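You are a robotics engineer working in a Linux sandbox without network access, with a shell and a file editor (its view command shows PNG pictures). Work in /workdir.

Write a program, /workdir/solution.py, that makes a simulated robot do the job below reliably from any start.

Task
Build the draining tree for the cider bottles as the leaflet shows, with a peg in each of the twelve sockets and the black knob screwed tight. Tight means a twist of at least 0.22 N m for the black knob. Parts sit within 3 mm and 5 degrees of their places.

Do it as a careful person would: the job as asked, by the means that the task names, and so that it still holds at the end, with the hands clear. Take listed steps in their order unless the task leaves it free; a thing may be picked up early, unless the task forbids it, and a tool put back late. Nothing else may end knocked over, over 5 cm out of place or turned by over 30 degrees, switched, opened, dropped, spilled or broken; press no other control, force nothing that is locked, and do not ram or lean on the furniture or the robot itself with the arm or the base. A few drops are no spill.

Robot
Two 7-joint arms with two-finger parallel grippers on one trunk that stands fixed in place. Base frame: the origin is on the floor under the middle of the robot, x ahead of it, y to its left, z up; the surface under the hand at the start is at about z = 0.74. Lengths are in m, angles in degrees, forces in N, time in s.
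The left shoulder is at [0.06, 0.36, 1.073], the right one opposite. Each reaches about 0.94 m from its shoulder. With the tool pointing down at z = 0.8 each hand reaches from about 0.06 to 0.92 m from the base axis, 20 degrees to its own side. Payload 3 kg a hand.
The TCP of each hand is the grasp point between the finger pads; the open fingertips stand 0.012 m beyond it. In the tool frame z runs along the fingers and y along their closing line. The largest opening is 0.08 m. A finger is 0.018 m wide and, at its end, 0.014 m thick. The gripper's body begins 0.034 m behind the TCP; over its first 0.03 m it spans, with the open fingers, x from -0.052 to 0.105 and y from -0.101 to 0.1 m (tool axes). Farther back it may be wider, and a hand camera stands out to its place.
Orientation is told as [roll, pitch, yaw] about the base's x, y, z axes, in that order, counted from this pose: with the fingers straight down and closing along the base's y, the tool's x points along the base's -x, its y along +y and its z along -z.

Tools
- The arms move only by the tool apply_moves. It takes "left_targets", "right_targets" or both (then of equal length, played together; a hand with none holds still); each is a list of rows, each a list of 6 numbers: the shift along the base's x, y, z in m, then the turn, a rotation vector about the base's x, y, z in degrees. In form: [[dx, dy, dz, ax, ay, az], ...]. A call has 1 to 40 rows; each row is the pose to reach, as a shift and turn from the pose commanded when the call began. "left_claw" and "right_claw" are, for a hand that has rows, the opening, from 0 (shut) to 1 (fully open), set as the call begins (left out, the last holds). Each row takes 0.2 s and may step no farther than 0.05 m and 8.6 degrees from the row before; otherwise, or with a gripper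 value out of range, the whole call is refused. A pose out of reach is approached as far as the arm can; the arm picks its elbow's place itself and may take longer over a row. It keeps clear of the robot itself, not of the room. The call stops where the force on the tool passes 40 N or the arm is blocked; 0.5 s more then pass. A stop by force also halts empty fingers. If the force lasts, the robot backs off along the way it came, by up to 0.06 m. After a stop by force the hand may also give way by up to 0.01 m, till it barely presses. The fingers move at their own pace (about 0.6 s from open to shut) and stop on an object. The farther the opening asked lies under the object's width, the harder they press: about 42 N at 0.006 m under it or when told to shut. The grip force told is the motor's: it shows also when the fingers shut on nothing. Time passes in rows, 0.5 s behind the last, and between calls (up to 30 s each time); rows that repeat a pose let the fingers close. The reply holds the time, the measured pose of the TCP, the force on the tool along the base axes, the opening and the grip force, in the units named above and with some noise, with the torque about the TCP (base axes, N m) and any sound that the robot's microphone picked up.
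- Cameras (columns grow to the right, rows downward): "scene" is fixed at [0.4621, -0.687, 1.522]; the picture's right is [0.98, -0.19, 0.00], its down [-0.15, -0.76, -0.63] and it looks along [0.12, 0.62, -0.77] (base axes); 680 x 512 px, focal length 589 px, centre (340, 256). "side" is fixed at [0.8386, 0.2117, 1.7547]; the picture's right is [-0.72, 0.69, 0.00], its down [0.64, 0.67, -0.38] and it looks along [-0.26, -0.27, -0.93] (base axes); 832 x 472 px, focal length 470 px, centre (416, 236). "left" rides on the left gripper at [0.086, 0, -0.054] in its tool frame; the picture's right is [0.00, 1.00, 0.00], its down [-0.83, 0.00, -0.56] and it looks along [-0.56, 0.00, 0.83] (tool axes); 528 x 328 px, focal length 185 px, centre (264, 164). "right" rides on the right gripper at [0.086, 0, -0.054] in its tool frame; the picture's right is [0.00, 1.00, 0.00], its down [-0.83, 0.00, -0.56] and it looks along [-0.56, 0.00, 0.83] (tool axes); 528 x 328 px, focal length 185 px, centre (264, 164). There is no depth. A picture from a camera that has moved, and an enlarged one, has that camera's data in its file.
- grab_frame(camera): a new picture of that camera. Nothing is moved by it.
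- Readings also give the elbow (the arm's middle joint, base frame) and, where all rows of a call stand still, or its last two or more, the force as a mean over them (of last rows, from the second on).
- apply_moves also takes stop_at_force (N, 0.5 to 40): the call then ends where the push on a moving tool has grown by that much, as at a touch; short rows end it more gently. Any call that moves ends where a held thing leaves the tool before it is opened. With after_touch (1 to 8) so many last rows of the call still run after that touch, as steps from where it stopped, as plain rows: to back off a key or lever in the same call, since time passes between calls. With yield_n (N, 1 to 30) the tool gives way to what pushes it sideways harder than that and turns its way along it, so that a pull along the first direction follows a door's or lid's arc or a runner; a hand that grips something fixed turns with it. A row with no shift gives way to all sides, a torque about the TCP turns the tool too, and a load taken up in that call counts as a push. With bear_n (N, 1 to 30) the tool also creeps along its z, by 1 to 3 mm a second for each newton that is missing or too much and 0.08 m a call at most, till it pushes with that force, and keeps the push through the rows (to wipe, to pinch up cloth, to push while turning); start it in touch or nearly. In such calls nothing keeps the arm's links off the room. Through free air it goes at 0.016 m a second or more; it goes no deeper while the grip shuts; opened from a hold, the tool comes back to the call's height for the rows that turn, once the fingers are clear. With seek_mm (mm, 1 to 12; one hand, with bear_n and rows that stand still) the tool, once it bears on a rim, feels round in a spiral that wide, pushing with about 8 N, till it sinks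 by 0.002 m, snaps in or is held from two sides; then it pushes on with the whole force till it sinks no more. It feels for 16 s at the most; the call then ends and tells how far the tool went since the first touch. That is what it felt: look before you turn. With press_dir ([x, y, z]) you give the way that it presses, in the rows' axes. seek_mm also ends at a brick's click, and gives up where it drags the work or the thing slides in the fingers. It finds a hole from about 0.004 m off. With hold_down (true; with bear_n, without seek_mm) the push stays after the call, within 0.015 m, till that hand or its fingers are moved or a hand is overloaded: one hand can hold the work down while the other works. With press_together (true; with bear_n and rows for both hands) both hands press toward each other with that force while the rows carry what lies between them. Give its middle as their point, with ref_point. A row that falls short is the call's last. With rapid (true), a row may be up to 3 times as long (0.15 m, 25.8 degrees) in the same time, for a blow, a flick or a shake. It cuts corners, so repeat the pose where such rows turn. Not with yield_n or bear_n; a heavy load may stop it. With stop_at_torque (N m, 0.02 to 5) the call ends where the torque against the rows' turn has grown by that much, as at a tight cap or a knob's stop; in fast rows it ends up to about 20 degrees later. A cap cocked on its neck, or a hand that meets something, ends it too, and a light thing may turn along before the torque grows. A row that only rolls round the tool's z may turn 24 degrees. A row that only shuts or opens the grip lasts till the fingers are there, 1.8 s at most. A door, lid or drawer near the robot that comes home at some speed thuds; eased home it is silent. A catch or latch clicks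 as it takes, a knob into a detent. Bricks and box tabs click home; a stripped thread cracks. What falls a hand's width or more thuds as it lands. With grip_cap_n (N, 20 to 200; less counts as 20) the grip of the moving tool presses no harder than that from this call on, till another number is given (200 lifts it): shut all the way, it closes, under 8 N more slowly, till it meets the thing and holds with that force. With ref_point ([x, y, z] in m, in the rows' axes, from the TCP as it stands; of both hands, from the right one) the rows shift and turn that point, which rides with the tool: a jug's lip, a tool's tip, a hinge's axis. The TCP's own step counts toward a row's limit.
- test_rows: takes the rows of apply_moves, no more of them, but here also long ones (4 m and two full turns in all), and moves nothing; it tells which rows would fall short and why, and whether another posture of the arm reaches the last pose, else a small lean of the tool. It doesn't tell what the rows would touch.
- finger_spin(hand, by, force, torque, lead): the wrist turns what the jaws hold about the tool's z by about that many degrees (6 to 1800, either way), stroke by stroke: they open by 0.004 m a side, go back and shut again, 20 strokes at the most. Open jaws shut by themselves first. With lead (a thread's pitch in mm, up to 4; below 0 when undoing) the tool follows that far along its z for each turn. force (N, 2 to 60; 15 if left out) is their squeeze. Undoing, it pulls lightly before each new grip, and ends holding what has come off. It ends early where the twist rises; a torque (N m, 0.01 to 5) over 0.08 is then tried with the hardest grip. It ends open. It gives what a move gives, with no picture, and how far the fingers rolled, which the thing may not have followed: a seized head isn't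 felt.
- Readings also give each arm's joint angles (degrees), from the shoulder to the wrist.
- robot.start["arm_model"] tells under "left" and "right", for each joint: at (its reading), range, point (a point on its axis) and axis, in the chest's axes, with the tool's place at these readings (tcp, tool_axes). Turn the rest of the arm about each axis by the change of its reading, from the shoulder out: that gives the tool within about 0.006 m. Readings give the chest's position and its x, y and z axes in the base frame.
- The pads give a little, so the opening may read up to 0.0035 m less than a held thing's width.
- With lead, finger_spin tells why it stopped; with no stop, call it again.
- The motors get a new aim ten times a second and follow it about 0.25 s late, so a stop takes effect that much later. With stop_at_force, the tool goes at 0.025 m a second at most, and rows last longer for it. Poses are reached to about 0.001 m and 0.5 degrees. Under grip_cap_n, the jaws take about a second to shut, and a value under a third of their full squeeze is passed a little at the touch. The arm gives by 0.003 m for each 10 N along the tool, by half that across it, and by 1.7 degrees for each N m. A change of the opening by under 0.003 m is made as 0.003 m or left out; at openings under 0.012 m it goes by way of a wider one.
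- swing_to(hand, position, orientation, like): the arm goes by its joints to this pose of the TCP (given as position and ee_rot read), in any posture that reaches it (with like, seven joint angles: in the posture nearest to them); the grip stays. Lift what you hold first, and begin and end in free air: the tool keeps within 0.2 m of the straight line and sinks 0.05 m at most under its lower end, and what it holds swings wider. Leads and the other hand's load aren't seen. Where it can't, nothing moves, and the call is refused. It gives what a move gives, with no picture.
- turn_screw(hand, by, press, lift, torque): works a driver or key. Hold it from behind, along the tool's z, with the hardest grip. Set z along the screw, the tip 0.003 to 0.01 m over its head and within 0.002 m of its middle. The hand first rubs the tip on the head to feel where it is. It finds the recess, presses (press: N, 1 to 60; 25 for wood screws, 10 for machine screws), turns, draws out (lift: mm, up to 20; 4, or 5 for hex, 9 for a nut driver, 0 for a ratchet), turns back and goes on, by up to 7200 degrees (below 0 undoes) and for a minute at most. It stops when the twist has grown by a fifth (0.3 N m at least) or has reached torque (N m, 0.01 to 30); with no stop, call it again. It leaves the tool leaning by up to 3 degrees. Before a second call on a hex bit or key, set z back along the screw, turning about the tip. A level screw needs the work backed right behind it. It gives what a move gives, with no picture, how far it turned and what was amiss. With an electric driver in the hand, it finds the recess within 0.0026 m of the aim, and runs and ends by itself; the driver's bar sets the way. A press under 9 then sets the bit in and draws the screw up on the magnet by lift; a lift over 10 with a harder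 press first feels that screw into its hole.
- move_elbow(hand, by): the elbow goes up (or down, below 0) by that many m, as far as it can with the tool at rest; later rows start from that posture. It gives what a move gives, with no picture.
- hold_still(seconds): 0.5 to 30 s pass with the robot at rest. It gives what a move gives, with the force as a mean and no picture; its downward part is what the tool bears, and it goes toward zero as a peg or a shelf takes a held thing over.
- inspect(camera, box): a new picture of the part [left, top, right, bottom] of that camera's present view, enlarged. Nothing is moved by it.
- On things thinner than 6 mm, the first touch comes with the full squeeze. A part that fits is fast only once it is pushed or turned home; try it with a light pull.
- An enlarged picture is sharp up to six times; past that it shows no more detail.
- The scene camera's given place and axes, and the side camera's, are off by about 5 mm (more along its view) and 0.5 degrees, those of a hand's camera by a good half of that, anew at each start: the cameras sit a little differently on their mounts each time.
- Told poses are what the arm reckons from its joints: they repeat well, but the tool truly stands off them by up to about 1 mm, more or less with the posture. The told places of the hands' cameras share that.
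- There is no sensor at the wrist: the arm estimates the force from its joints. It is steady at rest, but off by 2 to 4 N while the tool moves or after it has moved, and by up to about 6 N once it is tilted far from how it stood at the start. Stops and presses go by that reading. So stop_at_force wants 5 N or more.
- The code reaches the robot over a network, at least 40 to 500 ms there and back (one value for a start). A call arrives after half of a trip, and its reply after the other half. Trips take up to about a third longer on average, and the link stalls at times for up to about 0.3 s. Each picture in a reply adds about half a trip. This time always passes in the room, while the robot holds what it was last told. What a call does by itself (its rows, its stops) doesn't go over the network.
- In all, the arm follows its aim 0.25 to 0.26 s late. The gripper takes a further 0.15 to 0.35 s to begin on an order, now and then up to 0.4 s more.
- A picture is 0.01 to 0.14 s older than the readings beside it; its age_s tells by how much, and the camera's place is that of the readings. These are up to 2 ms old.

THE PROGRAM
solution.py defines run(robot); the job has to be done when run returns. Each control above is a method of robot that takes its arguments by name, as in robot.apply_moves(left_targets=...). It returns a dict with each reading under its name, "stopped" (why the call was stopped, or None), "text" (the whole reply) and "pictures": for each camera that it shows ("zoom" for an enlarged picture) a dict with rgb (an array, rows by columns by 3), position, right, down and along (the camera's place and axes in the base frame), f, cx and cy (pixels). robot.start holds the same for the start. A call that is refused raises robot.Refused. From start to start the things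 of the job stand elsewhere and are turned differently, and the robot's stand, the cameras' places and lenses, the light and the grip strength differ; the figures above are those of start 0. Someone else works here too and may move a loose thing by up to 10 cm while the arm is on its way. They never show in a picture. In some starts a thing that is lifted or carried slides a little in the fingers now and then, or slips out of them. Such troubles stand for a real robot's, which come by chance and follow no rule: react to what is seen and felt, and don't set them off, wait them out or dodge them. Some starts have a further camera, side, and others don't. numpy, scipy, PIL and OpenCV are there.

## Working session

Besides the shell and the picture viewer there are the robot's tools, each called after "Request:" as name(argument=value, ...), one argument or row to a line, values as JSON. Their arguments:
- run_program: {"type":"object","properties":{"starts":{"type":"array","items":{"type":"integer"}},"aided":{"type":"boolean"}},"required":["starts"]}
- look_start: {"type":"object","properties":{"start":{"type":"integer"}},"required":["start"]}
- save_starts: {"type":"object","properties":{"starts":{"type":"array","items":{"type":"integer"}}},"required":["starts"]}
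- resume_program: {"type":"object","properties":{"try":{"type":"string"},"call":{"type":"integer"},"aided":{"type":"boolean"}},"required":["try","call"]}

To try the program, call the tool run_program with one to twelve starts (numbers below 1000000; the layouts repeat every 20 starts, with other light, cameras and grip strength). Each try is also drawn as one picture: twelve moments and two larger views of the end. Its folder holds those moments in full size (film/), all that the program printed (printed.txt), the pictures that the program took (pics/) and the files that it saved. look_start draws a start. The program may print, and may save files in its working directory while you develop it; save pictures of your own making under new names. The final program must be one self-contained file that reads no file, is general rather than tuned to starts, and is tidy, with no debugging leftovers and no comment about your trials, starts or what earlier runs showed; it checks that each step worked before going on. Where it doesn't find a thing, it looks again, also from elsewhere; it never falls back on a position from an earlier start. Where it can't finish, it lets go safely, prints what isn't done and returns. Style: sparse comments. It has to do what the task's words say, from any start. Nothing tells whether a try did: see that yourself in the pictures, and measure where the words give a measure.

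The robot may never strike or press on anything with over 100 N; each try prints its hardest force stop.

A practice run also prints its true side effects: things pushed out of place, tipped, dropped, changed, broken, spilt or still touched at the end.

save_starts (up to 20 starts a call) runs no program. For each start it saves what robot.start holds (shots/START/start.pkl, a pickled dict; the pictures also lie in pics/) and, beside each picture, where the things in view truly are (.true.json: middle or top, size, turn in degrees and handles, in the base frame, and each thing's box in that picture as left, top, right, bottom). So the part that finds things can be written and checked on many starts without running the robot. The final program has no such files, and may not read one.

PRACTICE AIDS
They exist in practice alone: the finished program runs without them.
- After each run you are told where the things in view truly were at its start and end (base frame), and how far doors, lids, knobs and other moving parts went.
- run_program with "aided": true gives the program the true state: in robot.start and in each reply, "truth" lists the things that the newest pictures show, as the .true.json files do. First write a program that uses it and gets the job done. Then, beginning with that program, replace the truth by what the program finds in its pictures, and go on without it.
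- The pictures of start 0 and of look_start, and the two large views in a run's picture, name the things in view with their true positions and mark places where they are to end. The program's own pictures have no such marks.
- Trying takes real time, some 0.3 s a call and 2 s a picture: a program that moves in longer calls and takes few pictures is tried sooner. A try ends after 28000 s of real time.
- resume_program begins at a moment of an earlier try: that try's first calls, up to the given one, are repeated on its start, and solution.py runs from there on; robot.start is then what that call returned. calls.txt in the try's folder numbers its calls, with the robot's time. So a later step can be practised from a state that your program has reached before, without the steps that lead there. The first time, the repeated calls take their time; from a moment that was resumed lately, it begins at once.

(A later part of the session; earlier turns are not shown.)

```bash
cd /workdir && cat src/d_fallen.py src/k_kin.py src/l_plan.py
```

```text
# ---------------------------------------------------------------- searching for fallen parts

RESTING_LEANS = {"hub": (0, 25, 66, 125, 180), "spacer": (0, 90), "washer": (0, 25, 90), "knob": (0, 70, 90, 180)}
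LOOSELY = [0.003, 0.003, 0.003, 6, 6, 6]
CLOSELY = [0.002, 0.002, 0.002, 0.6, 0.6, 0.6]
NARROWLY = [0.0007, 0.0007, 0.0007, 0.5, 0.5, 0.5]


def lying(kind, lean, roll=0):
    """The pose of a part that leans by that much, with its middle over the origin and its lowest point at zero."""
    shape = SHAPES[kind]
    T = pose(R=rot([0, lean, 0])) @ spin(roll) @ pose(-shape.middle)
    return rise(-(apply(T, shape.balls[:, :3])[:, 2] - shape.balls[:, 3]).min()) @ T


def floors(things):
    return [t for t in things if t.kind in ("dish", "block")]


def open_ground(view, things):
    """Which pixels show the table, the dish or the top of a block, with a margin."""
    pixels = view.lattice()
    points = view.ground(pixels, TABLE + BLOCK[2] + 0.001)
    low = floor_under(points, things) < TABLE + BLOCK[2]
    points[low] = view.ground(pixels[low], TABLE + 0.002)
    seen = view.without(*[t for t in things if t.kind == "dish"]).sees(points.reshape(-1, 3)).reshape(low.shape)
    margin = int(0.0055 * view.f / (view.eye[2] - TABLE)) + 1
    return cv2.erode(cv2.resize(seen.astype(np.float32), tuple(view.size)), np.ones((2 * margin + 1,) * 2))


def bar_strength(view, points, across):
    """How much the picture at the points looks like a wooden bar of a peg's width."""
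    a, b, c, d = (sample(view.smooth, view.project(points + s * across)) for s in (-0.0075, -0.0025, 0.0025, 0.0075))
    return wood((b + c) / 2) * np.minimum(contrast(a, b), contrast(c, d))


def bar_vote(view, shown, centres, axes):
    """For each centre and axis: how well a bar of a peg's length is borne out."""
    points = centres[:, None] + np.arange(-0.07, 0.071, 0.01)[:, None] * axes[:, None]
    pixels = view.project(points)
    seen = sample(shown, pixels) * view.inside(pixels)
    bar = seen * bar_strength(view, points, unit(np.cross(axes, centres - view.eye))[:, None]) + 0.25 * (1 - seen)
    return bar @ np.pad(np.ones(11), 2, constant_values=-0.7) / 11


def peg_slide(view, T):
    """How far down its axis from T the bar of a peg lies."""
    points = apply(T, np.outer(np.arange(PEG_LENGTH, -0.033, -0.001), UP))
    pixels = view.project(points)
    bar = bar_strength(view, points[None], unit(np.cross(T[:3, 2], T[:3, 3] - view.eye)))[0]
    evidence = (bar - 0.25) * norm(np.gradient(pixels, axis=0)) * view.inside(pixels)
    return 0.001 * np.convolve(evidence, np.ones(113), "valid").argmax()


def bars(view, shown, allowed, count):
    """The ends of the plainest wooden bars over the allowed cells, as pixels."""
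    cells = FLOOR + (TABLE + 0.012) * UP
    pixels = view.project(cells)
    cells = cells[allowed & (sample(view.colour_map(wood) * shown, pixels) > 0.5) & view.inside(pixels)][:30000]
    if len(cells) == 0:
        return
    axes = np.array([spin(a)[:3, 0] for a in range(0, 180, 5)])
    votes = np.array([bar_vote(view, shown, cells, np.tile(axis, (len(cells), 1))) for axis in axes])
    for _ in range(count):
        i, j = np.unravel_index(votes.argmax(), votes.shape)
        yield view.project(cells[j] + np.outer([-0.05, 0.05], axes[i]))
        offset = cells - cells[j]
        votes[np.ix_(np.abs(axes @ axes[i]) > 0.9, (norm(offset) < 0.06) & (norm(np.cross(offset, axes[i])) < 0.01))] = 0


def fallen_pegs(views, allowed, things):
    """Poses that a fallen peg may have, as (vote, pose). Each bar in the last view is tried at many heights."""
    shown = [open_ground(view, things) for view in views]
    heights = TABLE + np.arange(0.005, 0.06, 0.003)
    for ends in bars(views[-1], shown[-1], allowed, 12):
        a, b = (views[-1].ground(end, heights[:, None]) for end in ends)
        axes = unit(b[None] - a[:, None]).reshape(-1, 3)
        centres = ((a[:, None] + b[None]).reshape(-1, 1, 3) / 2
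                   + np.arange(-0.03, 0.031, 0.005)[:, None] * axes[:, None]).reshape(-1, 3)
        axes = np.repeat(axes, 13, 0)
        points = centres[:, None] + np.linspace(-0.05, 0.05, 21)[:, None] * axes[:, None]
        air = points[..., 2] - floor_under(points, things) - 0.005
        votes = np.mean([bar_vote(view, s, centres, axes) for view, s in zip(views, shown)], 0)
        votes -= 30 * np.maximum(-air.min(1) - 0.002, 0) + 4 * np.maximum(air[:, :11].min(1), air[:, 10:].min(1)).clip(0)
        k = votes.argmax()
        level_axis = unit(np.cross(UP, axes[k]))
        R = np.column_stack([np.cross(level_axis, axes[k]), level_axis, axes[k]])
        yield votes[k], pose(centres[k], R) @ rise(-PEG_LENGTH / 2)


def fallen_parts(views, kind, allowed, things):
    """Poses that a fallen part may have, as (vote, pose): the best for each way of lying."""
    shape, looks = SHAPES[kind], LOOKS[kind]
    views = [view.without(*floors(things)) for view in views]
    for centre in patches(views, shape.colour, looks.height, looks.radius, allowed, 4):
        shifts = grid(0.012 + looks.radius / 3, 0.003)
        shifts[:, 2] = floor_under(centre + shifts, things) - TABLE
        for lean in RESTING_LEANS[kind]:
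            headings = range(0, 360, 20) if lean % 180 else looks.yaws
            poses = [pose(centre) @ spin(a) @ lying(kind, lean, 30) for a in headings]
            T, score = sweep(views, shape, poses, shifts, looks.band)
            yield score, T


def search_fallen(views, kind, allowed, things):
    found = fallen_pegs(views, allowed, things) if kind == "peg" else fallen_parts(views, kind, allowed, things)
    return sorted(found, key=lambda f: -f[0])


def fit_freely(views, shape, poses, sigma=LOOSELY):
    """Fits from each of the poses in all six ways. Returns the best pose and how well the views bear it out."""
    results = []
    for T in poses:
        T = fit(views, [(shape, T)], sigma, pose(apply(T, shape.middle)))[0] @ T
        shares = [fit([view], [(shape, T)], NARROWLY, pose(apply(T, shape.middle)), (0.0015, 0.0006))[1] for view in views]
        results.append((T, np.mean(shares)))
    return max(results, key=lambda r: r[1])


def rest_on_floor(shape, T, things):
    """Takes up small errors of a fitted pose: the part neither floats nor sinks in, and lies flat if it nearly does."""
    middle, axis = apply(T, shape.middle), T[:3, 2]
    for flat in (unit(axis * [1, 1, 0]), np.sign(axis[2]) * UP):
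        if flat @ axis > np.cos(np.radians(3 if shape is SHAPES["peg"] else 7)):
            T = pose(middle, rot(np.degrees(np.cross(axis, flat))) @ T[:3, :3]) @ pose(-shape.middle)
    points = apply(T, shape.balls[:, :3])
    air = (points[:, 2] - shape.balls[:, 3] - floor_under(points, things)).min()
    return rise(-air) @ T if abs(air) < 0.004 else T


# ---------------------------------------------------------------- arm model

STRAIGHT_ELBOW = 26
LINK_RADIUS = 0.075
FOREARM_BULGE = np.array([0.035, 0.045, 0.055, 0.06])


class Chain:
    """Kinematics of one arm, for many postures at once (degrees). Near the shunned ones something went wrong."""

    def __init__(self, start, name):
        model = start["arm_model"][name]
        chest = pose(start["chest position"], np.array(start["chest axes"]).T)
        self.side, self.at = 1 if name == "left" else -1, np.array(model["at"])
        self.low, self.high = np.array(model["range"]).T
        self.low[3] = STRAIGHT_ELBOW
        self.points = apply(chest, model["point"])
        self.axes = unit(np.array(model["axis"]) @ chest[:3, :3].T)
        self.cross = np.array([np.cross(np.eye(3), a) for a in self.axes])
        axes = Rotation.from_matrix(np.array(model["tool_axes"]).T).as_matrix()
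        self.tcp = chest @ pose(model["tcp"], axes)
        self.shunned = []

    def forward(self, q):
        angle = np.radians(q - self.at)[..., None, None]
        R, t = np.tile(np.eye(3), (len(q), 1, 1)), np.zeros((len(q), 3))
        points, axes = [], []
        for j, K in enumerate(self.cross):
            points.append(R @ self.points[j] + t)
            axes.append(R @ self.axes[j])
            R = R @ (np.eye(3) + np.sin(angle[:, j]) * K + (1 - np.cos(angle[:, j])) * (K @ K))
            t = points[-1] - R @ self.points[j]
        T = np.tile(np.eye(4), (len(q), 1, 1))
        T[:, :3, :3], T[:, :3, 3] = R, t
        return T @ self.tcp, np.stack(points, 1), np.stack(axes, 1)

    def solve(self, targets, q, rounds=30, ease=0.0):
        """Postures for the targets from the seeds q, and which of them get there."""
        q = np.array(q, float)
        weight = np.array([1, 1, 1, 0.25, 0.25, 0.25])
        for k in range(rounds + 1):
            T, points, axes = self.forward(q)
            turn = Rotation.from_matrix(targets[:, :3, :3] @ T[:, :3, :3].swapaxes(1, 2)).as_rotvec()
            error = np.hstack([targets[:, :3, 3] - T[:, :3, 3], turn]) * weight
            if k == rounds:
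                return q, norm(error) < 0.001
            J = np.concatenate([np.cross(axes, T[:, None, :3, 3] - points), axes], 2) * weight
            back = J @ inv(J.swapaxes(1, 2) @ J + 2e-4 * np.eye(6))
            step = np.degrees(back @ error[..., None])[..., 0]
            if ease and k < rounds - 4:
                pull = ease * self.relief(q)
                step += pull - (back @ (pull[:, None] @ J).swapaxes(1, 2))[..., 0]
            step /= np.maximum(1, np.abs(step).max(1, keepdims=True) / 25)
            q = np.clip(q + step, self.low + 1, self.high - 1)

    def margin(self, q):
        return np.minimum(q - self.low, self.high - q).min(-1)

    def relief(self, q):
        away = np.maximum(0, 30 - (q - self.low)) - np.maximum(0, 30 - (self.high - q))
        return away - q * [0, 0, 0.4, 0, 0.1, 0, 0]

    def links(self, q):
        """Centres of balls of LINK_RADIUS from the elbow to the last joint."""
        _, joints, axes = self.forward(q)
        forearm = np.linspace(joints[:, 3], joints[:, 5], 7, axis=1)
        bulge = forearm[:, 3:] - self.side * FOREARM_BULGE[:, None] * axes[:, None, 5]
        return np.concatenate([forearm, bulge, joints[:, 5:].mean(1, keepdims=True)], 1)


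def read_pose(reading, name):
    R = Rotation.from_euler("xyz", reading[name + "_ee_rot"], degrees=True).as_matrix()
    return pose(reading[name + "_position"], R @ DOWNWARD)


# ---------------------------------------------------------------- planning

CAMERA_BOX = (pose([0.092, 0, -0.064], MOUNT[:3, :3]), np.full(3, 0.0125))
CORNERS = np.array(list(np.ndindex(2, 2, 2))) * 2 - 1
FAR = 0.03
SAFE_HEIGHT = 1.14


class Room:
    """The obstacles for one arm."""

    def __init__(self, things, robot=((0, 0, 0, 0),), far_edge=np.inf):
        balls = [t.balls_at(t.T) + [0, 0, 0, 0.008 * (t.kind == "leaflet")] for t in things]
        self.robot, self.balls = np.array(robot), np.vstack(balls + [robot])
        self.tree, self.floors, self.far_edge = cKDTree(self.balls[:, :3]), floors(things), far_edge

    def around(self, centres, radius):
        """Free space round balls with these centres, least over the last but one axis."""
        distance, nearest = self.tree.query(centres, distance_upper_bound=np.max(radius) + 2 * FAR)
        free = distance - np.append(self.balls[:, 3], 0)[nearest]
        free = np.minimum(free, (norm(centres[..., None, :] - self.robot[:, :3]) - self.robot[:, 3]).min(-1))
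        free = np.minimum(free, np.minimum(centres[..., 2] - TABLE, self.far_edge + 0.04 - centres[..., 0]))
        return np.minimum((free - radius).min(-1), FAR)

    def tool_space(self, poses, gap):
        """Free space round the gripper at each pose: for the fingers, and for the rest."""
        boxes = [(pose((a + b) / 2), (b - a) / 2) for a, b in gripper(gap).boxes] + [CAMERA_BOX]
        near = self.balls[cKDTree(poses[:, :3, 3]).query(self.balls[:, :3])[0] < 0.4]
        local = (near[:, :3] - poses[:, None, :3, 3]) @ poses[:, :3, :3]
        slack = near[:, 3] + FAR
        which, ball = np.nonzero((np.abs(local[..., 0] - 0.027) < 0.083 + slack)
                                 & (np.abs(local[..., 1]) < 0.102 + slack) & (local[..., 2] < 0.012 + slack))
        local, free = local[which, ball], np.full((len(boxes), len(poses)), FAR)
        for row, (B, half) in zip(free, boxes):
            beyond = np.abs(apply(inv(B), local)) - half
            np.minimum.at(row, which, norm(np.maximum(beyond, 0)) - near[ball, 3])
            corners = apply(B, CORNERS * half) @ poses[:, :3, :3].swapaxes(1, 2) + poses[:, None, :3, 3]
            air = corners[..., 2] - floor_under(corners, self.floors)
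            row[:] = np.minimum(row, np.minimum(air, self.far_edge + 0.04 - corners[..., 0]).min(1))
        return free[:6].min(0), free[6:].min(0)

    def load_space(self, poses, load):
        """Free space round balls that ride with the tool."""
        return self.around(load[:, :3] @ poses[:, :3, :3].swapaxes(1, 2) + poses[:, None, :3, 3], load[:, 3])

    def space(self, chain, postures, gap, load=None):
        """Free space round the arm, the gripper and its load."""
        poses = chain.forward(postures)[0]
        free = np.minimum(np.minimum(*self.tool_space(poses, gap)), self.around(chain.links(postures), LINK_RADIUS))
        return free if load is None else np.minimum(free, self.load_space(poses, load))


def rate_strokes(chain, now, room, strokes, gap):
    """Cost of each straight stroke (a row of tool poses), and the posture in which to begin it."""
    count, steps = strokes.shape[:2]
    result, postures = np.full(count, np.inf), np.zeros((count, 7))
    cost, free = np.zeros(count), np.arange(count)
    for k in reversed(range(steps)):
        fingers, body = room.tool_space(strokes[free, k], gap)
        cost[free] = np.maximum(cost[free], 150 * np.maximum(0.015 - body, 0) + 300 * np.maximum(0.005 - fingers, 0))
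        free = free[(fingers > 0.001) & (body > 0.0025)]
        if len(free) == 0:
            return result, postures
    seeds = np.array([[0, 15, 0, 100, 0, 70, wrist] for wrist in (-150, -45, 60)], float)
    index = np.repeat(free, len(seeds))
    first, reached = chain.solve(strokes[index, 0], np.tile(seeds, (len(free), 1)), 24, ease=0.3)
    q, strain = first, np.zeros(len(index))
    for k in range(steps):
        previous = q
        q, ok = chain.solve(strokes[index, k], q, 4)
        links = room.around(chain.links(q), LINK_RADIUS)
        reached &= ok & (links > 0.01) & (chain.margin(q) > 5) & (np.abs(q - previous).max(1) < 30)
        strain = np.maximum(strain, np.maximum(22 - chain.margin(q), 0) ** 2 / 100 + 50 * (FAR - links))
    total = cost[index] + strain + np.abs(first - now).max(1) / 250 + np.abs(first[:, 2]) / 80
    total += sum(4 * (np.abs(first - q).max(1) < 20) for q in chain.shunned)
    total = np.where(reached, total, np.inf).reshape(len(free), -1)
    result[free] = total.min(1)
    postures[free] = first.reshape(len(free), -1, 7)[np.arange(len(free)), total.argmin(1)]
    return result, postures


def ladder(chain, q, direction):
    """Postures that take the tool from q along direction, as far as the arm reaches."""
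    T, rungs = chain.forward(q[None])[0], [q]
    for distance in (0.04, 0.09, 0.15, 0.22, 0.3):
        rungs.append(chain.solve(pose(distance * direction) @ T, rungs[-1][None], 8)[0][0])
    return rungs[1:]


def joint_line(a, b, step=2.0):
    return np.linspace(a, b, int(np.abs(b - a).max() / step) + 3)


def route(chain, space, start, goal, rest):
    """Postures that lead to goal along straight lines of the joints. space has a column for each group of obstacles."""
    def passable(i, j, step):
        """Where start or goal are tighter than the clearance, the space has to grow on the way from them."""
        line = joint_line(stops[i], stops[j], step)
        gain = growth * np.linspace([0], [np.abs(stops[j] - stops[i]).max()], len(line))
        return (space(line) > np.minimum(clearance, np.minimum(tight[i] + gain, tight[j] + gain[::-1]))).all()

    stops = [start, goal, rest]
    for q in (start, goal):
        rungs = ladder(chain, q, UP)
        stops += rungs + ladder(chain, q, -chain.forward(q[None])[0][0, :3, 2])[:3]
        stops += [np.append(r[:6], goal[6] if q is start else start[6]) for r in rungs[2::2]]
    scatter = np.random.default_rng(0).normal(0, 15, (16, 7))
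    stops = np.vstack([stops, np.linspace(start, goal, 16) * 0.7 + 0.3 * rest + scatter])
    stops = np.clip(stops, chain.low, chain.high)
    free = space(stops)
    tight = np.vstack([0.9 * free[:2] - 0.001, np.full_like(free[2:], np.inf)])
    for clearance, growth in ((0.022, 0.0007), (0.014, 0.0003), (0.007, 0)):
        usable, checked = np.append([True, True], free[2:].min(1) > clearance), set()
        costs = (np.abs(stops[:, None] - stops).max(2) + 40) * np.outer(usable, usable)
        while (previous := dijkstra(costs, indices=0, return_predecessors=True)[1])[1] >= 0:
            way = [1]
            while way[0] != 0:
                way.insert(0, previous[way[0]])
            for step, leg in [(step, leg) for step in (4, 0.8) for leg in zip(way, way[1:])]:
                if (step, leg) not in checked and not passable(*leg, step):
                    costs[leg] = 0
                    break
                checked.add((step, leg))
            else:
                return stops[way[1:]]
    return None


# width between the pads; height of the grasp point on the standing part, and tilts of the tool to try;
# heights at which a fallen part may be taken from the side, and heights at which it may just be pinched
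Grasp = namedtuple("Grasp", "width height tilts sideways pinched")
GRASPS = {
    "hub": Grasp(0.026, 0.056, (0, 15, -15, 30, 45, 55), (0.058,), (0.058, 0.008)),
    "spacer": Grasp(0.026, 0.039, (0, 15, -15, 30, -30, 45), (0.035, 0.025), (0.0225, 0.01, 0.035)),
    "washer": Grasp(0.034, 0.0, (0, 15, -15, 30), (0.005, 0.016), (0.005,)),
    "knob": Grasp(0.039, 0.022, (0, 15, -15, 30), (0.0255, 0.016), (0.022,)),
    "peg": Grasp(0.010, 0.088, (0, 15, 30, -15, 45, -30, 60), (0.088, 0.1, 0.072, 0.055), np.linspace(0.01, 0.1, 7)),
}
SIDEWAYS_TILTS = (60, -60, 45, -45, 75, -75, 90, -90, 105, -105, 120, -120, 135, -135)
PINCH_TILTS = (0, 15, -15, 25, -25, 35, -35, 45, -45, 50, 55)
CLEARANCE = 0.015
SHUT = 0.005
HOVER = 0.04
LEAD = 0.025
TURNS = np.arange(0, 360, 15)

# T is the tool's pose in the frame of the part, or None for a mere pinch, in which the part may turn;
# turns, if any, are the only ones about the part's axis that fit
Grip = namedtuple("Grip", "cost T width turns")
Take = namedtuple("Take", "part T turn stroke")


def opening(part, width):
    return width + (0.009 if part.askew else CLEARANCE)


def tip_depth(tilt):
    """How far the tilted fingers reach below the grasp point."""
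    return 0.012 * abs(np.cos(np.radians(tilt))) + 0.009 * abs(np.sin(np.radians(tilt)))


def squared(hold):
    """A part's pose in the tool frame once the pads have turned it flat and brought it to their middle."""
    turn = Rotation.align_vectors(hold[:3, 2] * [1, 1e-6, 1], hold[:3, 2])[0].as_matrix()
    hold = pose(R=turn) @ hold
    return pose([0, -hold[1, 3], 0]) @ hold


def grips(kind, askew):
    grasp = GRASPS[kind]
    for tilt in grasp.tilts:
        height = max(grasp.height, tip_depth(tilt) + (0.0435 if kind == "hub" else 0.0015))
        back = 0.0045 if tilt > 50 and kind == "hub" else 0
        yield Grip(abs(tilt) / 40 + 0.5 * (tilt < 0), pose([-back, 0, height], tool(0, tilt)), grasp.width, ())
    for rank, height in enumerate(grasp.sideways if askew else ()):
        for tilt in SIDEWAYS_TILTS:
            back = np.sign(tilt) * max(tip_depth(90 - tilt) + 0.002 - grasp.width / 2, 0)
            yield Grip(1 + 0.5 * rank + 0.3 * (tilt < 0), pose([-back, 0, height], tool(0, tilt)), grasp.width, ())
    for tilt in SIDEWAYS_TILTS if askew and kind == "hub" else ():
        two_sockets = pose([-np.sign(tilt) * 0.0322, 0, 0.032], tool(0, tilt))
        yield Grip(3, two_sockets, 0.052, np.arange(30, 360, 60))


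def approaches(part, goal, rod_top):
    """Strokes that end at goal: from above, and for a fallen part also along the fingers."""
    on_rod = norm((part.middle - rod_top)[:2]) < 0.01
    top = max(TABLE + 0.15 - goal[2, 3], HOVER + 0.01, on_rod * (rod_top[2] + LEAD - part.points[:, 2].min()))
    for axis in [UP, -goal[:3, 2]] if part.askew and not on_rod and lean_of(goal) < 170 else [UP]:
        yield along(axis, np.linspace(top, 0, 11 if part.askew else 5)) @ goal


def direction(stroke):
    return unit((stroke[0] - stroke[-1])[:3, 3])


def takes(part, grip, step, rod_top):
    """Ways to take the part in that grip: its pose (either way up, if that is all one), a turn, the way in."""
    ends = [part.T]
    if part.kind in ("peg", "spacer", "washer"):
        ends.append(part.T @ pose(2 * part.shape.middle, rot([180, 0, 0])))
    for T in ends:
        steepest = (5 < lean_of(T) < 175) * np.degrees(np.arctan2(T[2, 1], T[2, 0]))
        for turn in grip.turns if len(grip.turns) else steepest + np.arange(0, 360, step):
            goal = T @ spin(turn) @ grip.T
            if goal[2, 2] < -0.49 and abs(goal[2, 1]) < 0.4:
                yield from (Take(part, T, turn, stroke) for stroke in approaches(part, goal, rod_top))


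def proper_choices(parts, rod_top):
    for grip in grips(parts[0].kind, parts[0].askew):
        yield grip, [way for part in parts for way in takes(part, grip, 15 if len(parts) < 3 else 30, rod_top)]


def pinch_choices(part, rod_top, things):
    """Any way to get the fingers round a fallen part, just to move it elsewhere."""
    grasp = GRASPS[part.kind]
    centres = apply(part.T, np.outer(grasp.pinched, UP))
    for tilt in PINCH_TILTS:
        heights = np.maximum(centres[:, 2], floor_under(centres, things) + tip_depth(tilt) + 0.002)
        goals = [pose([*c[:2], z], tool(heading, tilt)) for c, z in zip(centres, heights) for heading in range(0, 360, 10)]
        ways = [Take(part, part.T, 0, stroke) for goal in goals for stroke in approaches(part, goal, rod_top)]
        for extra in (0, 0.011, 0.022):
            yield Grip(150 * extra, None, grasp.width + extra, ()), ways


def place_strokes(seat, grip, turns, entry, last):
    """The part comes along the seat's axis from entry plus the lead down to last."""
    heights = along(UP, np.linspace(entry + LEAD, last, 4 + int((entry - last) / 0.04)))
    return np.array([seat @ spin(a) @ heights @ grip for a in turns])


def lowest_on_rod(rod, seat, grip, gap):
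    """How near to its seat the part can be taken before the rod meets the gripper."""
    heights = np.arange(0.24, -0.001, -0.002)
    blocked = Room([rod]).tool_space(seat @ along(UP, heights) @ grip, gap)[1] < 0.003
    return heights[blocked.argmax() - 1] if blocked.any() else 0.0
```

```bash
cd /workdir && cat src/m_hand.py src/n_scene.py
```

```text
# ---------------------------------------------------------------- one hand

class Trouble(Exception):
    """A step went otherwise than planned."""


class Hand:
    def __init__(self, robot, name, reading):
        self.robot, self.name, self.reading = robot, name, reading
        self.chain = Chain(robot.start, name)
        self.side = self.chain.side
        self.lens = robot.start["pictures"][name]
        self.mount, self.gain = MOUNT, 1.0
        self.held = self.hold = self.taken_at = None
        self.rest = self.posture_for(pose([0.4, 0.36 * self.side, 1.2], DOWNWARD))
        self.parking = self.posture_for(pose([0.27, 0.62 * self.side, 1.16], tool(30 * self.side, 0)))

    @property
    def T(self):
        return read_pose(self.reading, self.name)

    @property
    def q(self):
        return np.array(self.reading[self.name + "_joint angles"], float)

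    @property
    def gap(self):
        return self.reading[self.name + "_finger_gap"]

    @property
    def parked(self):
        return np.abs(self.q - self.parking).max() < 20

    def posture_for(self, T):
        q, reached = self.chain.solve(T[None], [[0, 15, 0, 100, 0, 70, 0]], 40, ease=0.3)
        return q[0] if reached[0] else None

    def call(self, control, **arguments):
        reply = getattr(self.robot, control)(**arguments)
        self.reading.update(reply)
        part = self.held
        if part:
            part.T = self.T @ self.hold
            if self.gap < SHUT or "left the tool" in (reply["stopped"] or ""):
                self.release()
                part.lost = True
                raise Trouble(f"the {part.kind} has slipped out of the fingers")
        return reply

    def follow(self, poses, force=None):
        """Leads the tool through the poses; with a force, only till it touches something."""
        T = self.T
        rows = [[*(P[:3, 3] - T[:3, 3]).tolist(), *rotvec(P[:3, :3] @ T[:3, :3].T).tolist()] for P in poses]
        guard = {"stop_at_force": force} if force else {}
        stopped = self.call("apply_moves", **{self.name + "_targets": rows}, **guard)["stopped"]
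        if not force if stopped else norm((self.T - poses[-1])[:3, 3]) > 0.01:
            raise Trouble("the hand didn't get where it was sent")

    def move(self, goal):
        self.follow(straight(self.T, goal, 0.025))

    def slide(self, goal, axis, force=None):
        """Steps onto the line through goal along axis, then goes down that line."""
        height = (self.T[:3, 3] - goal[:3, 3]) @ axis
        onto = pose(axis * height) @ goal
        self.follow(straight(self.T, onto, 0.01) + straight(onto, goal, 0.012), force)

    def open(self, gap):
        self.call("apply_moves", **{self.name + "_targets": [[0] * 6], self.name + "_claw": min(gap / 0.08, 1)})

    def take(self, part, grip):
        self.open(0)
        if not (SHUT if grip.T is None else grip.width - 0.005) < self.gap < grip.width + 0.004:
            self.open(opening(part, grip.width))
            part.lost = True
            raise Trouble(f"the fingers didn't shut on the {part.kind}")
        hold = inv(self.T) @ part.T
        flat = grip.T is not None or abs(self.gap - GRASPS[part.kind].width) < 0.004
        self.held, self.hold, self.taken_at = part, squared(hold) if flat else hold, part.T
        part.base, part.askew = None, True

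    def release(self):
        self.held = None
        self.open(self.gap + CLEARANCE)

    def swing(self, goal):
        """Goes to a posture along the straight line of the joints, in as many legs as keep the tool to that line."""
        line = joint_line(self.q, goal)
        poses, first = self.chain.forward(line)[0], 0
        while first < len(line) - 1:
            last = next(k for k in range(len(line) - 1, first, -1) if nearly_straight(poses[first:k + 1, :3, 3]))
            self.leg(line[last], poses[first:last + 1])
            first = last

    def leg(self, goal, poses):
        angles = Rotation.from_matrix(poses[-1, :3, :3] @ DOWNWARD).as_euler("xyz", degrees=True)
        try:
            self.call("swing_to", hand=self.name, position=poses[-1, :3, 3].tolist(),
                      orientation=angles.tolist(), like=goal.tolist())
        except self.robot.Refused:
            rows = [P for a, b in zip([self.T, *poses[1:]], poses[1:]) for P in straight(a, b, 0.04)]
            for k in range(0, len(rows), 8):
                self.follow(rows[k:k + 8])
        if np.abs(self.T - poses[-1]).max() > 0.03:
            raise Trouble("the arm didn't get where it was sent")

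    def camera(self):
        return self.T @ self.mount

    def picture(self, points=None, margin=0.01):
        """The whole view, or the part of it round the points."""
        if points is None:
            return self.call("grab_frame", camera=self.name)["pictures"][self.name]
        view = View(self.lens, self.camera())
        pixels = view.project(points)
        border = view.f * margin / norm(points - view.eye).min()
        low, high = pixels.min(0) - border, pixels.max(0) + border
        half = np.minimum(max(((high - low) / view.size).max(), 1 / 6), 1) * view.size / 2
        centre = np.clip((low + high) / 2, half, view.size - half)
        return self.enlarge(centre - half, centre + half)

    def enlarge(self, low, high):
        box = np.round([*low, *high]).astype(int).tolist()
        return self.call("inspect", camera=self.name, box=box)["pictures"]["zoom"]

    def panorama(self):
        """The whole view at twice the detail, joined from its four quarters."""
        whole = self.picture()
        rgb = cv2.resize(np.asarray(whole["rgb"], np.float32), None, fx=2, fy=2)
        h, w = whole["rgb"].shape[:2]
        for i, j in np.ndindex(2, 2):
            tile = self.enlarge((i * w / 2, j * h / 2), ((i + 1) * w / 2, (j + 1) * h / 2))["rgb"]
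            quarter = rgb[j * h:(j + 1) * h, i * w:(i + 1) * w]
            quarter[:] = cv2.resize(tile, (w, h)) * quarter.mean((0, 1)) / tile.mean((0, 1))
        return {"rgb": rgb, **{key: 2 * whole[key] for key in ("f", "cx", "cy")}}


def nearly_straight(path):
    bulge = norm(path - np.linspace(path[0], path[-1], len(path))).max()
    return bulge < 0.14 and path[:, 2].min() > min(path[0, 2], path[-1, 2]) - 0.035


def straight(a, b, step):
    shift, turn = b[:3, 3] - a[:3, 3], rotvec(b[:3, :3] @ a[:3, :3].T)
    n = int(max(norm(shift) / step, norm(turn) / 6)) + 1
    return [pose(a[:3, 3] + shift * k / n, rot(turn * k / n) @ a[:3, :3]) for k in range(1, n + 1)]


# ---------------------------------------------------------------- what is where

COUNTS = {"dish": 1, "block": 2, "hub": 2, "spacer": 1, "washer": 1, "knob": 1}
FOOTPRINT = {"dish": 0.125, "block": 0.055, "hub": 0.04}
LYING_LEANS = {"hub": [65, 126], "knob": [70, 105]}


class Seat:
    """A place for a part: local is the place's pose on base; lean and roll tell how the part is to lie there.

    The part meets the rod or hole at entry above the place and is in when it is within play of it.
    Only turns about its axis by multiples of period are as good, or any if that is 0.
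    """

    def __init__(self, base, local, entry=0.01, play=0.03, period=0, lean=0, roll=None):
        self.base, self.local, self.entry, self.play = base, local, entry, play
        self.period, self.lean, self.roll = period, lean, roll

    @property
    def T(self):
        return self.base.T @ self.local if self.base else self.local

    def tool_pose(self, kind, grip):
        """Where the tool is in the place, with the part in that grip. With no roll given, the fingers close level."""
        roll = np.degrees(np.arctan2(grip[0, 1], grip[1, 1])) if self.roll is None else self.roll
        return lying(kind, self.lean, roll) @ grip if self.lean else grip


class Scene:
    def __init__(self):
        self.all, self.stack = [], []
        self.dish = self.rod = self.bounds = None
        self.rod_measured = False

    @property
    def things(self):
        """Those whose place is known."""
        return [t for t in self.all if not t.lost and not (t.base and t.base.lost)]

    @property
    def rod_top(self):
        return apply(self.dish.T, [0, 0, ROD_TOP])

    def add(self, kind):
        """A thing that is still to be found, with all that it carries."""
        thing = Thing(kind, pose([0.55, 0, TABLE]))
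        thing.lost = True
        self.all.append(thing)
        if kind == "dish":
            self.dish, self.rod = thing, Thing("rod", thing.T, thing)
            self.all += [self.rod, Thing("boss", thing.T, thing)]
        elif kind == "block":
            self.all += [Thing("peg", thing.T @ hole, thing) for hole in HOLES]
        return thing

    def carried(self, thing):
        """The thing and all that it carries."""
        return [thing] + [c for t in self.all if t.base is thing for c in self.carried(t)]

    def loose(self, kind):
        tree = self.carried(self.dish)
        return [t for t in self.all if t.kind == kind and t not in tree]

    def shift(self, thing, T):
        motion = T @ inv(thing.T)
        for t in self.carried(thing):
            t.T = motion @ t.T

    def cells(self, margin=0.0):
        low, high = self.bounds
        return ((FLOOR[..., :2] > low + margin) & (FLOOR[..., :2] < high - margin)).all(-1)

    def free_cells(self, ignored):
        cells = self.cells()
        for t in self.things:
            if t.kind in FOOTPRINT and t is not ignored:
                cells &= norm(FLOOR[..., :2] - t.T[:2, 3]) > FOOTPRINT[t.kind]
        return cells

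    def empty_holes(self, peg):
        pegs = [t.points for t in self.things if t.kind == "peg" and t is not peg]
        seats = [Seat(t, hole, BLOCK[2] - hole[2, 3], 0.015) for t in self.things if t.kind == "block" for hole in HOLES]
        return [s for s in seats if all(norm(p[:, :2] - s.T[:2, 3]).min() > 0.013 for p in pegs)]

    def free_spots(self, part):
        cells = FLOOR[self.cells(0.09)]
        taken = np.vstack([t.points for t in self.things if t is not part]) * [1, 1, 0]
        cost = 10 * np.maximum(0.11 - cKDTree(taken).query(cells)[0], 0) + norm(cells - [0.52, 0, 0])
        for _ in range(4):
            spot = cells[cost.argmin()]
            yield pose(spot + (TABLE + 0.003) * UP)
            cost[norm(cells - spot) < 0.13] = np.inf

    def stations(self, part, before=None):
        """Sets of seats on which the part can be put down to be taken anew: upright, lying, or as it lay before."""
        spots = list(self.free_spots(part))
        yield self.empty_holes(part) if part.kind == "peg" else [Seat(None, T) for T in spots]
        for lean in LYING_LEANS.get(part.kind, [90]) if part.askew else []:
            yield [Seat(None, T, lean=side * lean) for T in spots for side in (1, -1)]
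        if before is not None:
            roll = np.degrees(np.arctan2(before[2, 1], -before[2, 0]))
            yield [Seat(None, rise(0.003) @ T, 0.03, 0.06, lean=lean_of(before), roll=roll) for T in spots]


# ---------------------------------------------------------------- both arms

class Arms:
    def __init__(self, robot, scene):
        reading = dict(robot.start)
        self.hands, self.scene = [Hand(robot, name, reading) for name in HANDS], scene
        self.aim = self.hands[0].chain, self.hands[0].q

    def other(self, hand):
        return self.hands[hand is self.hands[0]]

    def obstacles(self, hand):
        """The things that this hand has to keep clear of, and balls that stand for the rest of the robot."""
        other = self.other(hand)
        robot = [(*h.chain.points[1] - depth * UP, 0.13 if h is other else 0.1)
                 for h in self.hands for depth in (0.1, 0.2, 0.3)] + [(*other.chain.points[1], 0.175)]
        if other.parked:
            forearm = other.chain.links(other.q[None])[0]
            grip = apply(other.T, [(0, y, z) for y in (-0.06, 0, 0.06) for z in (-0.05, -0.13)] + [(0.06, 0, -0.06)])
            robot += [(*p, 0.1) for p in (*np.linspace(other.chain.points[1], forearm[0], 5), *forearm, *grip)]
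        return [t for t in self.scene.things if t is not hand.held], robot

    def room(self, hand):
        return Room(*self.obstacles(hand), self.scene.bounds[1][0])

    def go(self, hand, posture):
        """Takes the hand to a posture, clear of all things and with the other hand out of the way."""
        other = self.other(hand)
        if not other.parked:
            self.travel(other, other.parking)
        self.aim = hand.chain, posture
        self.travel(hand, posture)

    def shun(self):
        """Has the planning turn from the posture that a hand was last sent to."""
        chain, posture = self.aim
        chain.shunned.append(posture)

    def travel(self, hand, posture):
        def space(postures):
            return np.column_stack([room.space(hand.chain, postures, hand.gap, load) for room in rooms])

        things, robot = self.obstacles(hand)
        rooms = Room(things, far_edge=self.scene.bounds[1][0]), Room([], robot)
        load = hand.held.balls_at(hand.hold)[::3] if hand.held else None
        way = route(hand.chain, space, hand.q, posture, hand.rest)
        if way is None:
            raise Trouble("there is no free way for the arm")
        for stop in way:
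            hand.swing(stop)
```

```bash
cd /workdir && cat src/o_eyes.py
```

```text
# ---------------------------------------------------------------- looking

LOOKOUTS = [(0.63, 0.26), (0.52, 0.12), (0.68, 0.42), (0.48, 0.4), (0.7, 0.15)]


def lookout(hand, x, y):
    return hand.posture_for(pose([x, y, 1.15], tool(0, -28)))


class Eyes:
    def __init__(self, arms, scene):
        self.arms, self.hands, self.scene = arms, arms.hands, scene

    def frame(self, hand, picture):
        return View(picture, hand.camera(), hand.gain, [Body(gripper(hand.gap), hand.T)] + self.scene.things)

    def view(self, hand, points=None, margin=0.01):
        return self.frame(hand, hand.picture(points, margin))

    def share_seen(self, view, thing):
        return view.without(*self.scene.carried(thing)).sees(thing.points).mean()

    def calibrate(self, hand):
        """Finds the hand camera's colour cast and its true place on the gripper."""
        hand.gain = white_balance(self.view(hand))
        best = 0
        for gap in (0.08, 0.05, 0.025):
            hand.open(gap)
            picture = hand.picture(apply(hand.T, pads(hand.gap).edges[:, :2].reshape(-1, 3)))
            mount, share = mount_from_pads(picture, hand.gap, hand.gain)
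            if share > best:
                best, hand.mount = share, mount
            if best > 0.7:
                break
        if best < 0.4:
            raise Trouble(f"the {hand.name} camera doesn't show the fingers clearly")

    def survey(self):
        scene, (x, y) = self.scene, LOOKOUTS[0]
        for hand in self.hands:
            hand.move(rise(max(SAFE_HEIGHT - hand.T[2, 3], 0)) @ hand.T)
        for hand in sorted(self.hands, key=lambda h: h.side * h.T[1, 3]):
            hand.swing(lookout(hand, x, y * hand.side))
        for hand in self.hands:
            self.calibrate(hand)
        views = {hand: self.view(hand) for hand in self.hands}
        scene.bounds = table_bounds(list(views.values()))
        leaflet, score = search_leaflet(list(views.values()), scene.bounds[1][0])
        if score > 0.3:
            scene.all.append(Thing("leaflet", leaflet))
        for kind, count in COUNTS.items():
            for _ in range(count):
                for view in views.values():
                    view.blockers[1:] = scene.things
                self.spot(scene.add(kind), views)
        for thing in [t for t in scene.all if t.lost]:
            self.find(thing)

    def lookouts(self, near):
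        """Takes a hand to one place over the table after another, beginning above near."""
        hands = sorted(self.hands, key=lambda h: (not h.held, -h.side * near[1]))
        places = [(hands[0], np.clip(near[0] + 0.08, 0.45, 0.7), np.clip(near[1], -0.45, 0.45))]
        for hand, x, y in places + [(hand, x, y * hand.side) for x, y in LOOKOUTS for hand in hands]:
            posture = lookout(hand, x, y)
            if posture is not None and not self.arms.other(hand).held:
                self.arms.go(hand, posture)
                yield hand

    def sight(self, centre, points, axis, distances, tilts):
        """Takes two close pictures of the points, from two sides of their axis."""
        poses = np.array([pose(centre, tool(a, t)) @ rise(-d) for a in TURNS for t in tilts for d in distances])
        options = []
        for hand in self.hands:
            cost, postures = rate_strokes(hand.chain, hand.q, self.arms.room(hand), poses[:, None], hand.gap)
            cost += 0.5 * hand.parked + 4 * norm(poses[:, :3, 3] - centre)
            for k in np.flatnonzero(np.isfinite(cost)):
                others = [t for t in self.scene.things if t.kind != "dish" and norm(t.middle - centre) > 0.002]
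                view = View(hand.lens, poses[k] @ hand.mount, blockers=[Body(gripper(hand.gap), poses[k])] + others)
                cost[k] += 5 * (1 - view.sees(points).mean())
            across = unit(np.cross((poses @ hand.mount)[:, :3, 3] - centre, axis))
            pairs = cost[:, None] + cost + 6 * np.abs(across @ across.T)
            options.append((pairs.min(), hand, postures[list(np.unravel_index(pairs.argmin(), pairs.shape))]))
        cost, hand, postures = min(options, key=lambda o: o[0])
        views = []
        for posture in postures if np.isfinite(cost) else ():
            self.arms.go(hand, posture)
            views.append(self.view(hand, points, 0.025))
        return views

    def sight_part(self, part):
        return self.sight(part.middle, part.points, part.T[:3, 2], (0.08, 0.13, 0.19, 0.27), (0, 25))

    # ---- things that stand upright

    def settle(self, views, thing, shape=None):
        """Fits a thing near its known pose. Tells whether it is there."""
        views, shape = [view.without(*self.scene.carried(thing)) for view in views], shape or thing.shape
        yaws = {"hub": range(-12, 13, 2), "block": range(-4, 5, 2)}.get(thing.kind, [0])
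        T, _ = sweep(views, shape, [thing.T @ spin(a) for a in yaws], grid(0.008, 0.0015))
        motion, share = fit(views, [(shape, T)], [0.003, 0.003, 1e-6, 0.2, 0.2, 5 if len(yaws) > 1 else 1e-6], T)
        if share > 0.45:
            self.scene.shift(thing, level(motion @ T, thing.T[2, 3]))
        return share > 0.45

    def spot(self, thing, views):
        """Searches the views, a dict by hand, for the thing and makes sure of it in a closer picture."""
        scene, before = self.scene, thing.T
        clear = {hand: view.without(*scene.carried(thing)) for hand, view in views.items()}
        cells = scene.free_cells(thing) & np.any([view.overlooks(FLOOR + TABLE * UP) for view in views.values()], 0)
        for score, T in search(list(clear.values()), thing.kind, cells)[:3]:
            if score < 0.15:
                break
            scene.shift(thing, pose(T[:3, 3], before[:3, :3]) if thing is scene.dish else T)
            for hand in sorted(clear, key=lambda h: norm(clear[h].eye - T[:3, 3])):
                shown = self.share_seen(clear[hand], thing) > 0.4
                if shown and self.settle([self.view(hand, thing.points, 0.015)], thing):
                    if thing.kind == "block" and thing.T[:3, 0] @ before[:3, 0] < 0:
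                        scene.shift(thing, thing.T @ spin(180))
                    thing.lost = False
                    scene.rod_measured &= thing is not scene.dish
                    return True
        scene.shift(thing, before)
        return False

    def find(self, thing):
        """Looks for the thing from one place after another."""
        if not any(self.spot(thing, {hand: self.view(hand)}) for hand in self.lookouts(thing.middle)):
            if thing.kind not in GRASPS:
                raise Trouble(f"the {thing.kind} is nowhere to be seen")
            thing.lost = True

    def notice_moves(self, hand):
        """Looks over the table for things that no longer stand where they did. Tells if there were any."""
        view, moved = self.view(hand), False
        for thing in [t for t in self.scene.things if t.kind in COUNTS and not t.base and not t.askew]:
            clear, before = view.without(*self.scene.carried(thing)), thing.T
            if view.overlooks(thing.T[:3, 3]) and self.share_seen(view, thing) > 0.7:
                if sweep([clear], thing.shape, [thing.T], grid(0.006, 0.002), LOOKS[thing.kind].band)[1] < 0.25:
                    moved |= self.spot(thing, {hand: view}) and norm((thing.T - before)[:3, 3]) > 0.008
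        return moved

    # ---- the rod

    def measure_rod(self, views, sigma, axes):
        """Fits the rod's top and tells whether it is there."""
        scene, top = self.scene, self.scene.rod_top
        motion, share = fit([view.without(scene.rod) for view in views], [(scene.rod.shape, scene.rod.T)],
                            sigma, pose(top, axes), (0.005, 0.003, 0.002, 0.001, 0.0006))
        if share > 0.4:
            scene.shift(scene.dish, pose((apply(motion, top) - top) * [1, 1, 0]) @ scene.dish.T)
        return share > 0.4

    def locate_rod(self):
        for _ in range(3):
            top = self.scene.rod_top
            views = self.sight(top, top + np.outer([0.002, -0.06], UP), UP, (0.035, 0.06), (0,))
            if self.measure_rod(views, [0.003, 0.003, 0.001, 0.5, 0.5, 1e-6], np.eye(3)):
                self.scene.rod_measured = True
                return
            self.find(self.scene.dish)
        raise Trouble("the rod isn't seen clearly")

    def dish_stays(self, hand):
        """Whether the dish is where it was, as far as the hand's camera can tell."""
        dish, before = self.scene.dish, self.scene.dish.T
        view = self.view(hand, dish.points)
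        if self.share_seen(view, dish) < 0.2:
            return True
        stays = self.settle([view], dish) and norm((dish.T - before)[:3, 3]) < 0.007
        self.scene.shift(dish, before)
        return stays

    # ---- before taking and before putting in

    def locate(self, hand, part):
        """Measures the place of the part under the hand. Tells whether it is there."""
        ground = part.base or part
        view = self.view(hand, np.vstack([part.points, ground.points]))
        if not part.askew:
            return self.settle([view], ground)
        T, share = fit_freely([view.without(part, *floors(self.scene.things))], part.shape, [part.T], CLOSELY)
        part.T = rest_on_floor(part.shape, T, self.scene.things)
        return share > 0.4

    def measure_hold(self, view, hand):
        """Finds how the held part sits in the fingers now. Tells whether it is seen there."""
        def best(motions, handicap):
            fits = [(fit([view], [(part.shape, M @ part.T)], sigma, hand.T), M) for M in motions]
            return max(((share - handicap, motion @ M) for (motion, share), M in fits), key=lambda f: f[0])

        part, sigma = hand.held, [0.0015, 0.0004, 0.0015, 0.3, 1.5, 0.3]
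        view = view.without(part)
        found = [best([np.eye(4)], 0)]
        slides = [peg_slide(view, found[0][1] @ part.T)] if part.kind == "peg" else np.arange(0.003, 0.026, 0.003)
        found.append(best(along(-part.T[:3, 2], slides), 0.05))
        if max(f[0] for f in found) < 0.5:
            found.append(best([hand.T @ pose([x, 0, z], rot([0, a, 0])) @ inv(hand.T) for a in (-16, -8, 0, 8, 16)
                               for x in np.arange(-0.008, 0.009, 0.004) for z in np.arange(0, 0.017, 0.004)], 0.15))
        share, motion = max(found, key=lambda f: f[0])
        if share > 0.25:
            part.T = motion @ part.T
            hand.hold = inv(hand.T) @ part.T
        return share > 0.25

    def check_approach(self, hand, seat):
        """Measures the held part and the seat before it, and raises Trouble if either isn't there."""
        scene, part, base = self.scene, hand.held, seat.base
        target = scene.rod_top + np.outer([0, -0.07], UP) if base is scene.dish else (base or part).points
        view = self.view(hand, np.vstack([part.points, target]))
        if not self.measure_hold(view, hand) and base:
            raise Trouble(f"the {part.kind} isn't seen clearly in the fingers")
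        if base is scene.dish:
            side = unit(hand.T[:3, 1] * [1, 1, 0])
            axes = np.column_stack([np.cross(side, UP), side, UP])
            there = self.measure_rod([view], [1e-6, 0.001, 0.001, 0.5, 0.5, 1e-6], axes) or self.dish_stays(hand)
        else:
            there = not base or self.share_seen(view, base) < 0.5 or self.settle([view], base)
        if not there:
            self.find(base if base.kind == "block" else scene.dish)
            raise Trouble(f"the {base.kind} isn't where it was")

    # ---- after putting in, and after a fall

    def seated(self, views, part, seat):
        """Whether the views show the part on the seat. If so, it is noted there."""
        part.T, part.base = seat.T, seat.base
        if not views:
            return False
        for hub in [t for t in self.scene.stack if t.kind == "hub"][-1:]:
            if seat.base is hub:
                self.settle(views, hub)
            elif part.kind in ("spacer", "hub") and seat.base is self.scene.dish:
                self.settle(views, hub, with_pegs(hub, self.scene.carried(hub)[1:]))
        views, T = [view.without(part) for view in views], seat.T
        if part.kind == "hub":
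            T, _ = sweep(views, part.shape, [T @ spin(a) for a in range(-30, 30, 3)], grid(0.002, 0.001))
        sag = 3 if part.kind == "peg" else 0.5
        motion, share = fit(views, [(part.shape, T)], [0.001, 0.001, 0.001, sag, sag, 3 * (part.kind == "hub") + 1e-6], T)
        if share > 0.45:
            part.askew = False
            part.T = seat.T @ spin(yaw_of(inv(seat.T) @ motion @ T))
        return share > 0.45

    def confirm(self, part, seat, hand=None):
        """Looks whether the part is on the seat: from where the hand is, then from nearby. If not, it is lost."""
        part.T, part.lost = seat.T, False
        there = hand and self.seated([self.view(hand, part.points, 0.02)], part, seat)
        if not (there or self.seated(self.sight_part(part), part, seat)):
            part.base, part.lost = None, True
        return not part.lost

    def examine(self, part, T):
        """Looks closely at a pose that a fallen part may have. If the part is near it, it is noted there."""
        scene = self.scene
        part.T, part.lost = T, False
        views = [view.without(part) for view in self.sight_part(part)]
        part.lost = True
        near = norm(FLOOR[..., :2] - part.middle[:2]) < 0.04
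        poses = [T for _, T in search_fallen(views, part.kind, near, scene.things)[:5]] if views else []
        if poses:
            views = [view.without(*floors(scene.things)) for view in views]
            T, share = fit_freely(views, part.shape, poses)
            if part.kind == "peg":
                T, share = fit_freely(views, part.shape, T @ along(UP, np.arange(-0.009, 0.0091, 0.003)))
            if share > 0.55:
                part.T, part.lost = rest_on_floor(part.shape, T, scene.things), False
                part.askew = lean_of(part.T) > 0.5 or abs(part.T[2, 3] - TABLE) > 0.001
        return not part.lost

    def hunt(self, part, near):
        """Searches the table for a fallen part, beginning near that point. Tells whether it was found."""
        scene, tried = self.scene, []
        least = 0.45 if part.kind == "peg" else 0.15
        for hand in self.lookouts(near):
            view = self.frame(hand, hand.panorama())
            for block in [t for t in scene.things if t.kind == "block" and view.overlooks(t.middle)]:
                if self.share_seen(view, block) > 0.8:
                    self.settle([view], block)
            found = search_fallen([view], part.kind, scene.cells() & view.overlooks(FLOOR + TABLE * UP), scene.things)
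            found = [(score, apply(T, part.shape.middle), T) for score, T in found if score > least]
            for _, middle, T in sorted(found, key=lambda f: 0.3 * norm(f[1] - near) - f[0])[:3]:
                if sum(norm(middle - p) < 0.02 for p in tried) < 2:
                    tried.append(middle)
                    if self.examine(part, T):
                        return True
        return False

    def recover(self, part, goal):
        """Looks for a lost part, first on the seats that it may have fallen onto, and at what it may have hit."""
        scene, last, part.base = self.scene, part.T, None
        for seat in [goal] + (scene.empty_holes(part) if part.kind == "peg" else []):
            offset = apply(inv(seat.T), last[:3, 3])
            if norm(offset[:2]) < 0.015 and offset[2] < seat.entry + 0.1 and self.confirm(part, seat):
                return
        if not self.hunt(part, last[:3, 3]):
            part.T = last
            return
        for thing in [t for t in scene.things if t.kind in HEIGHTS and not (t is part or t.base or t.askew)]:
            if cKDTree(part.points).query(thing.points)[0].min() < 0.04:
                self.find(thing)
```

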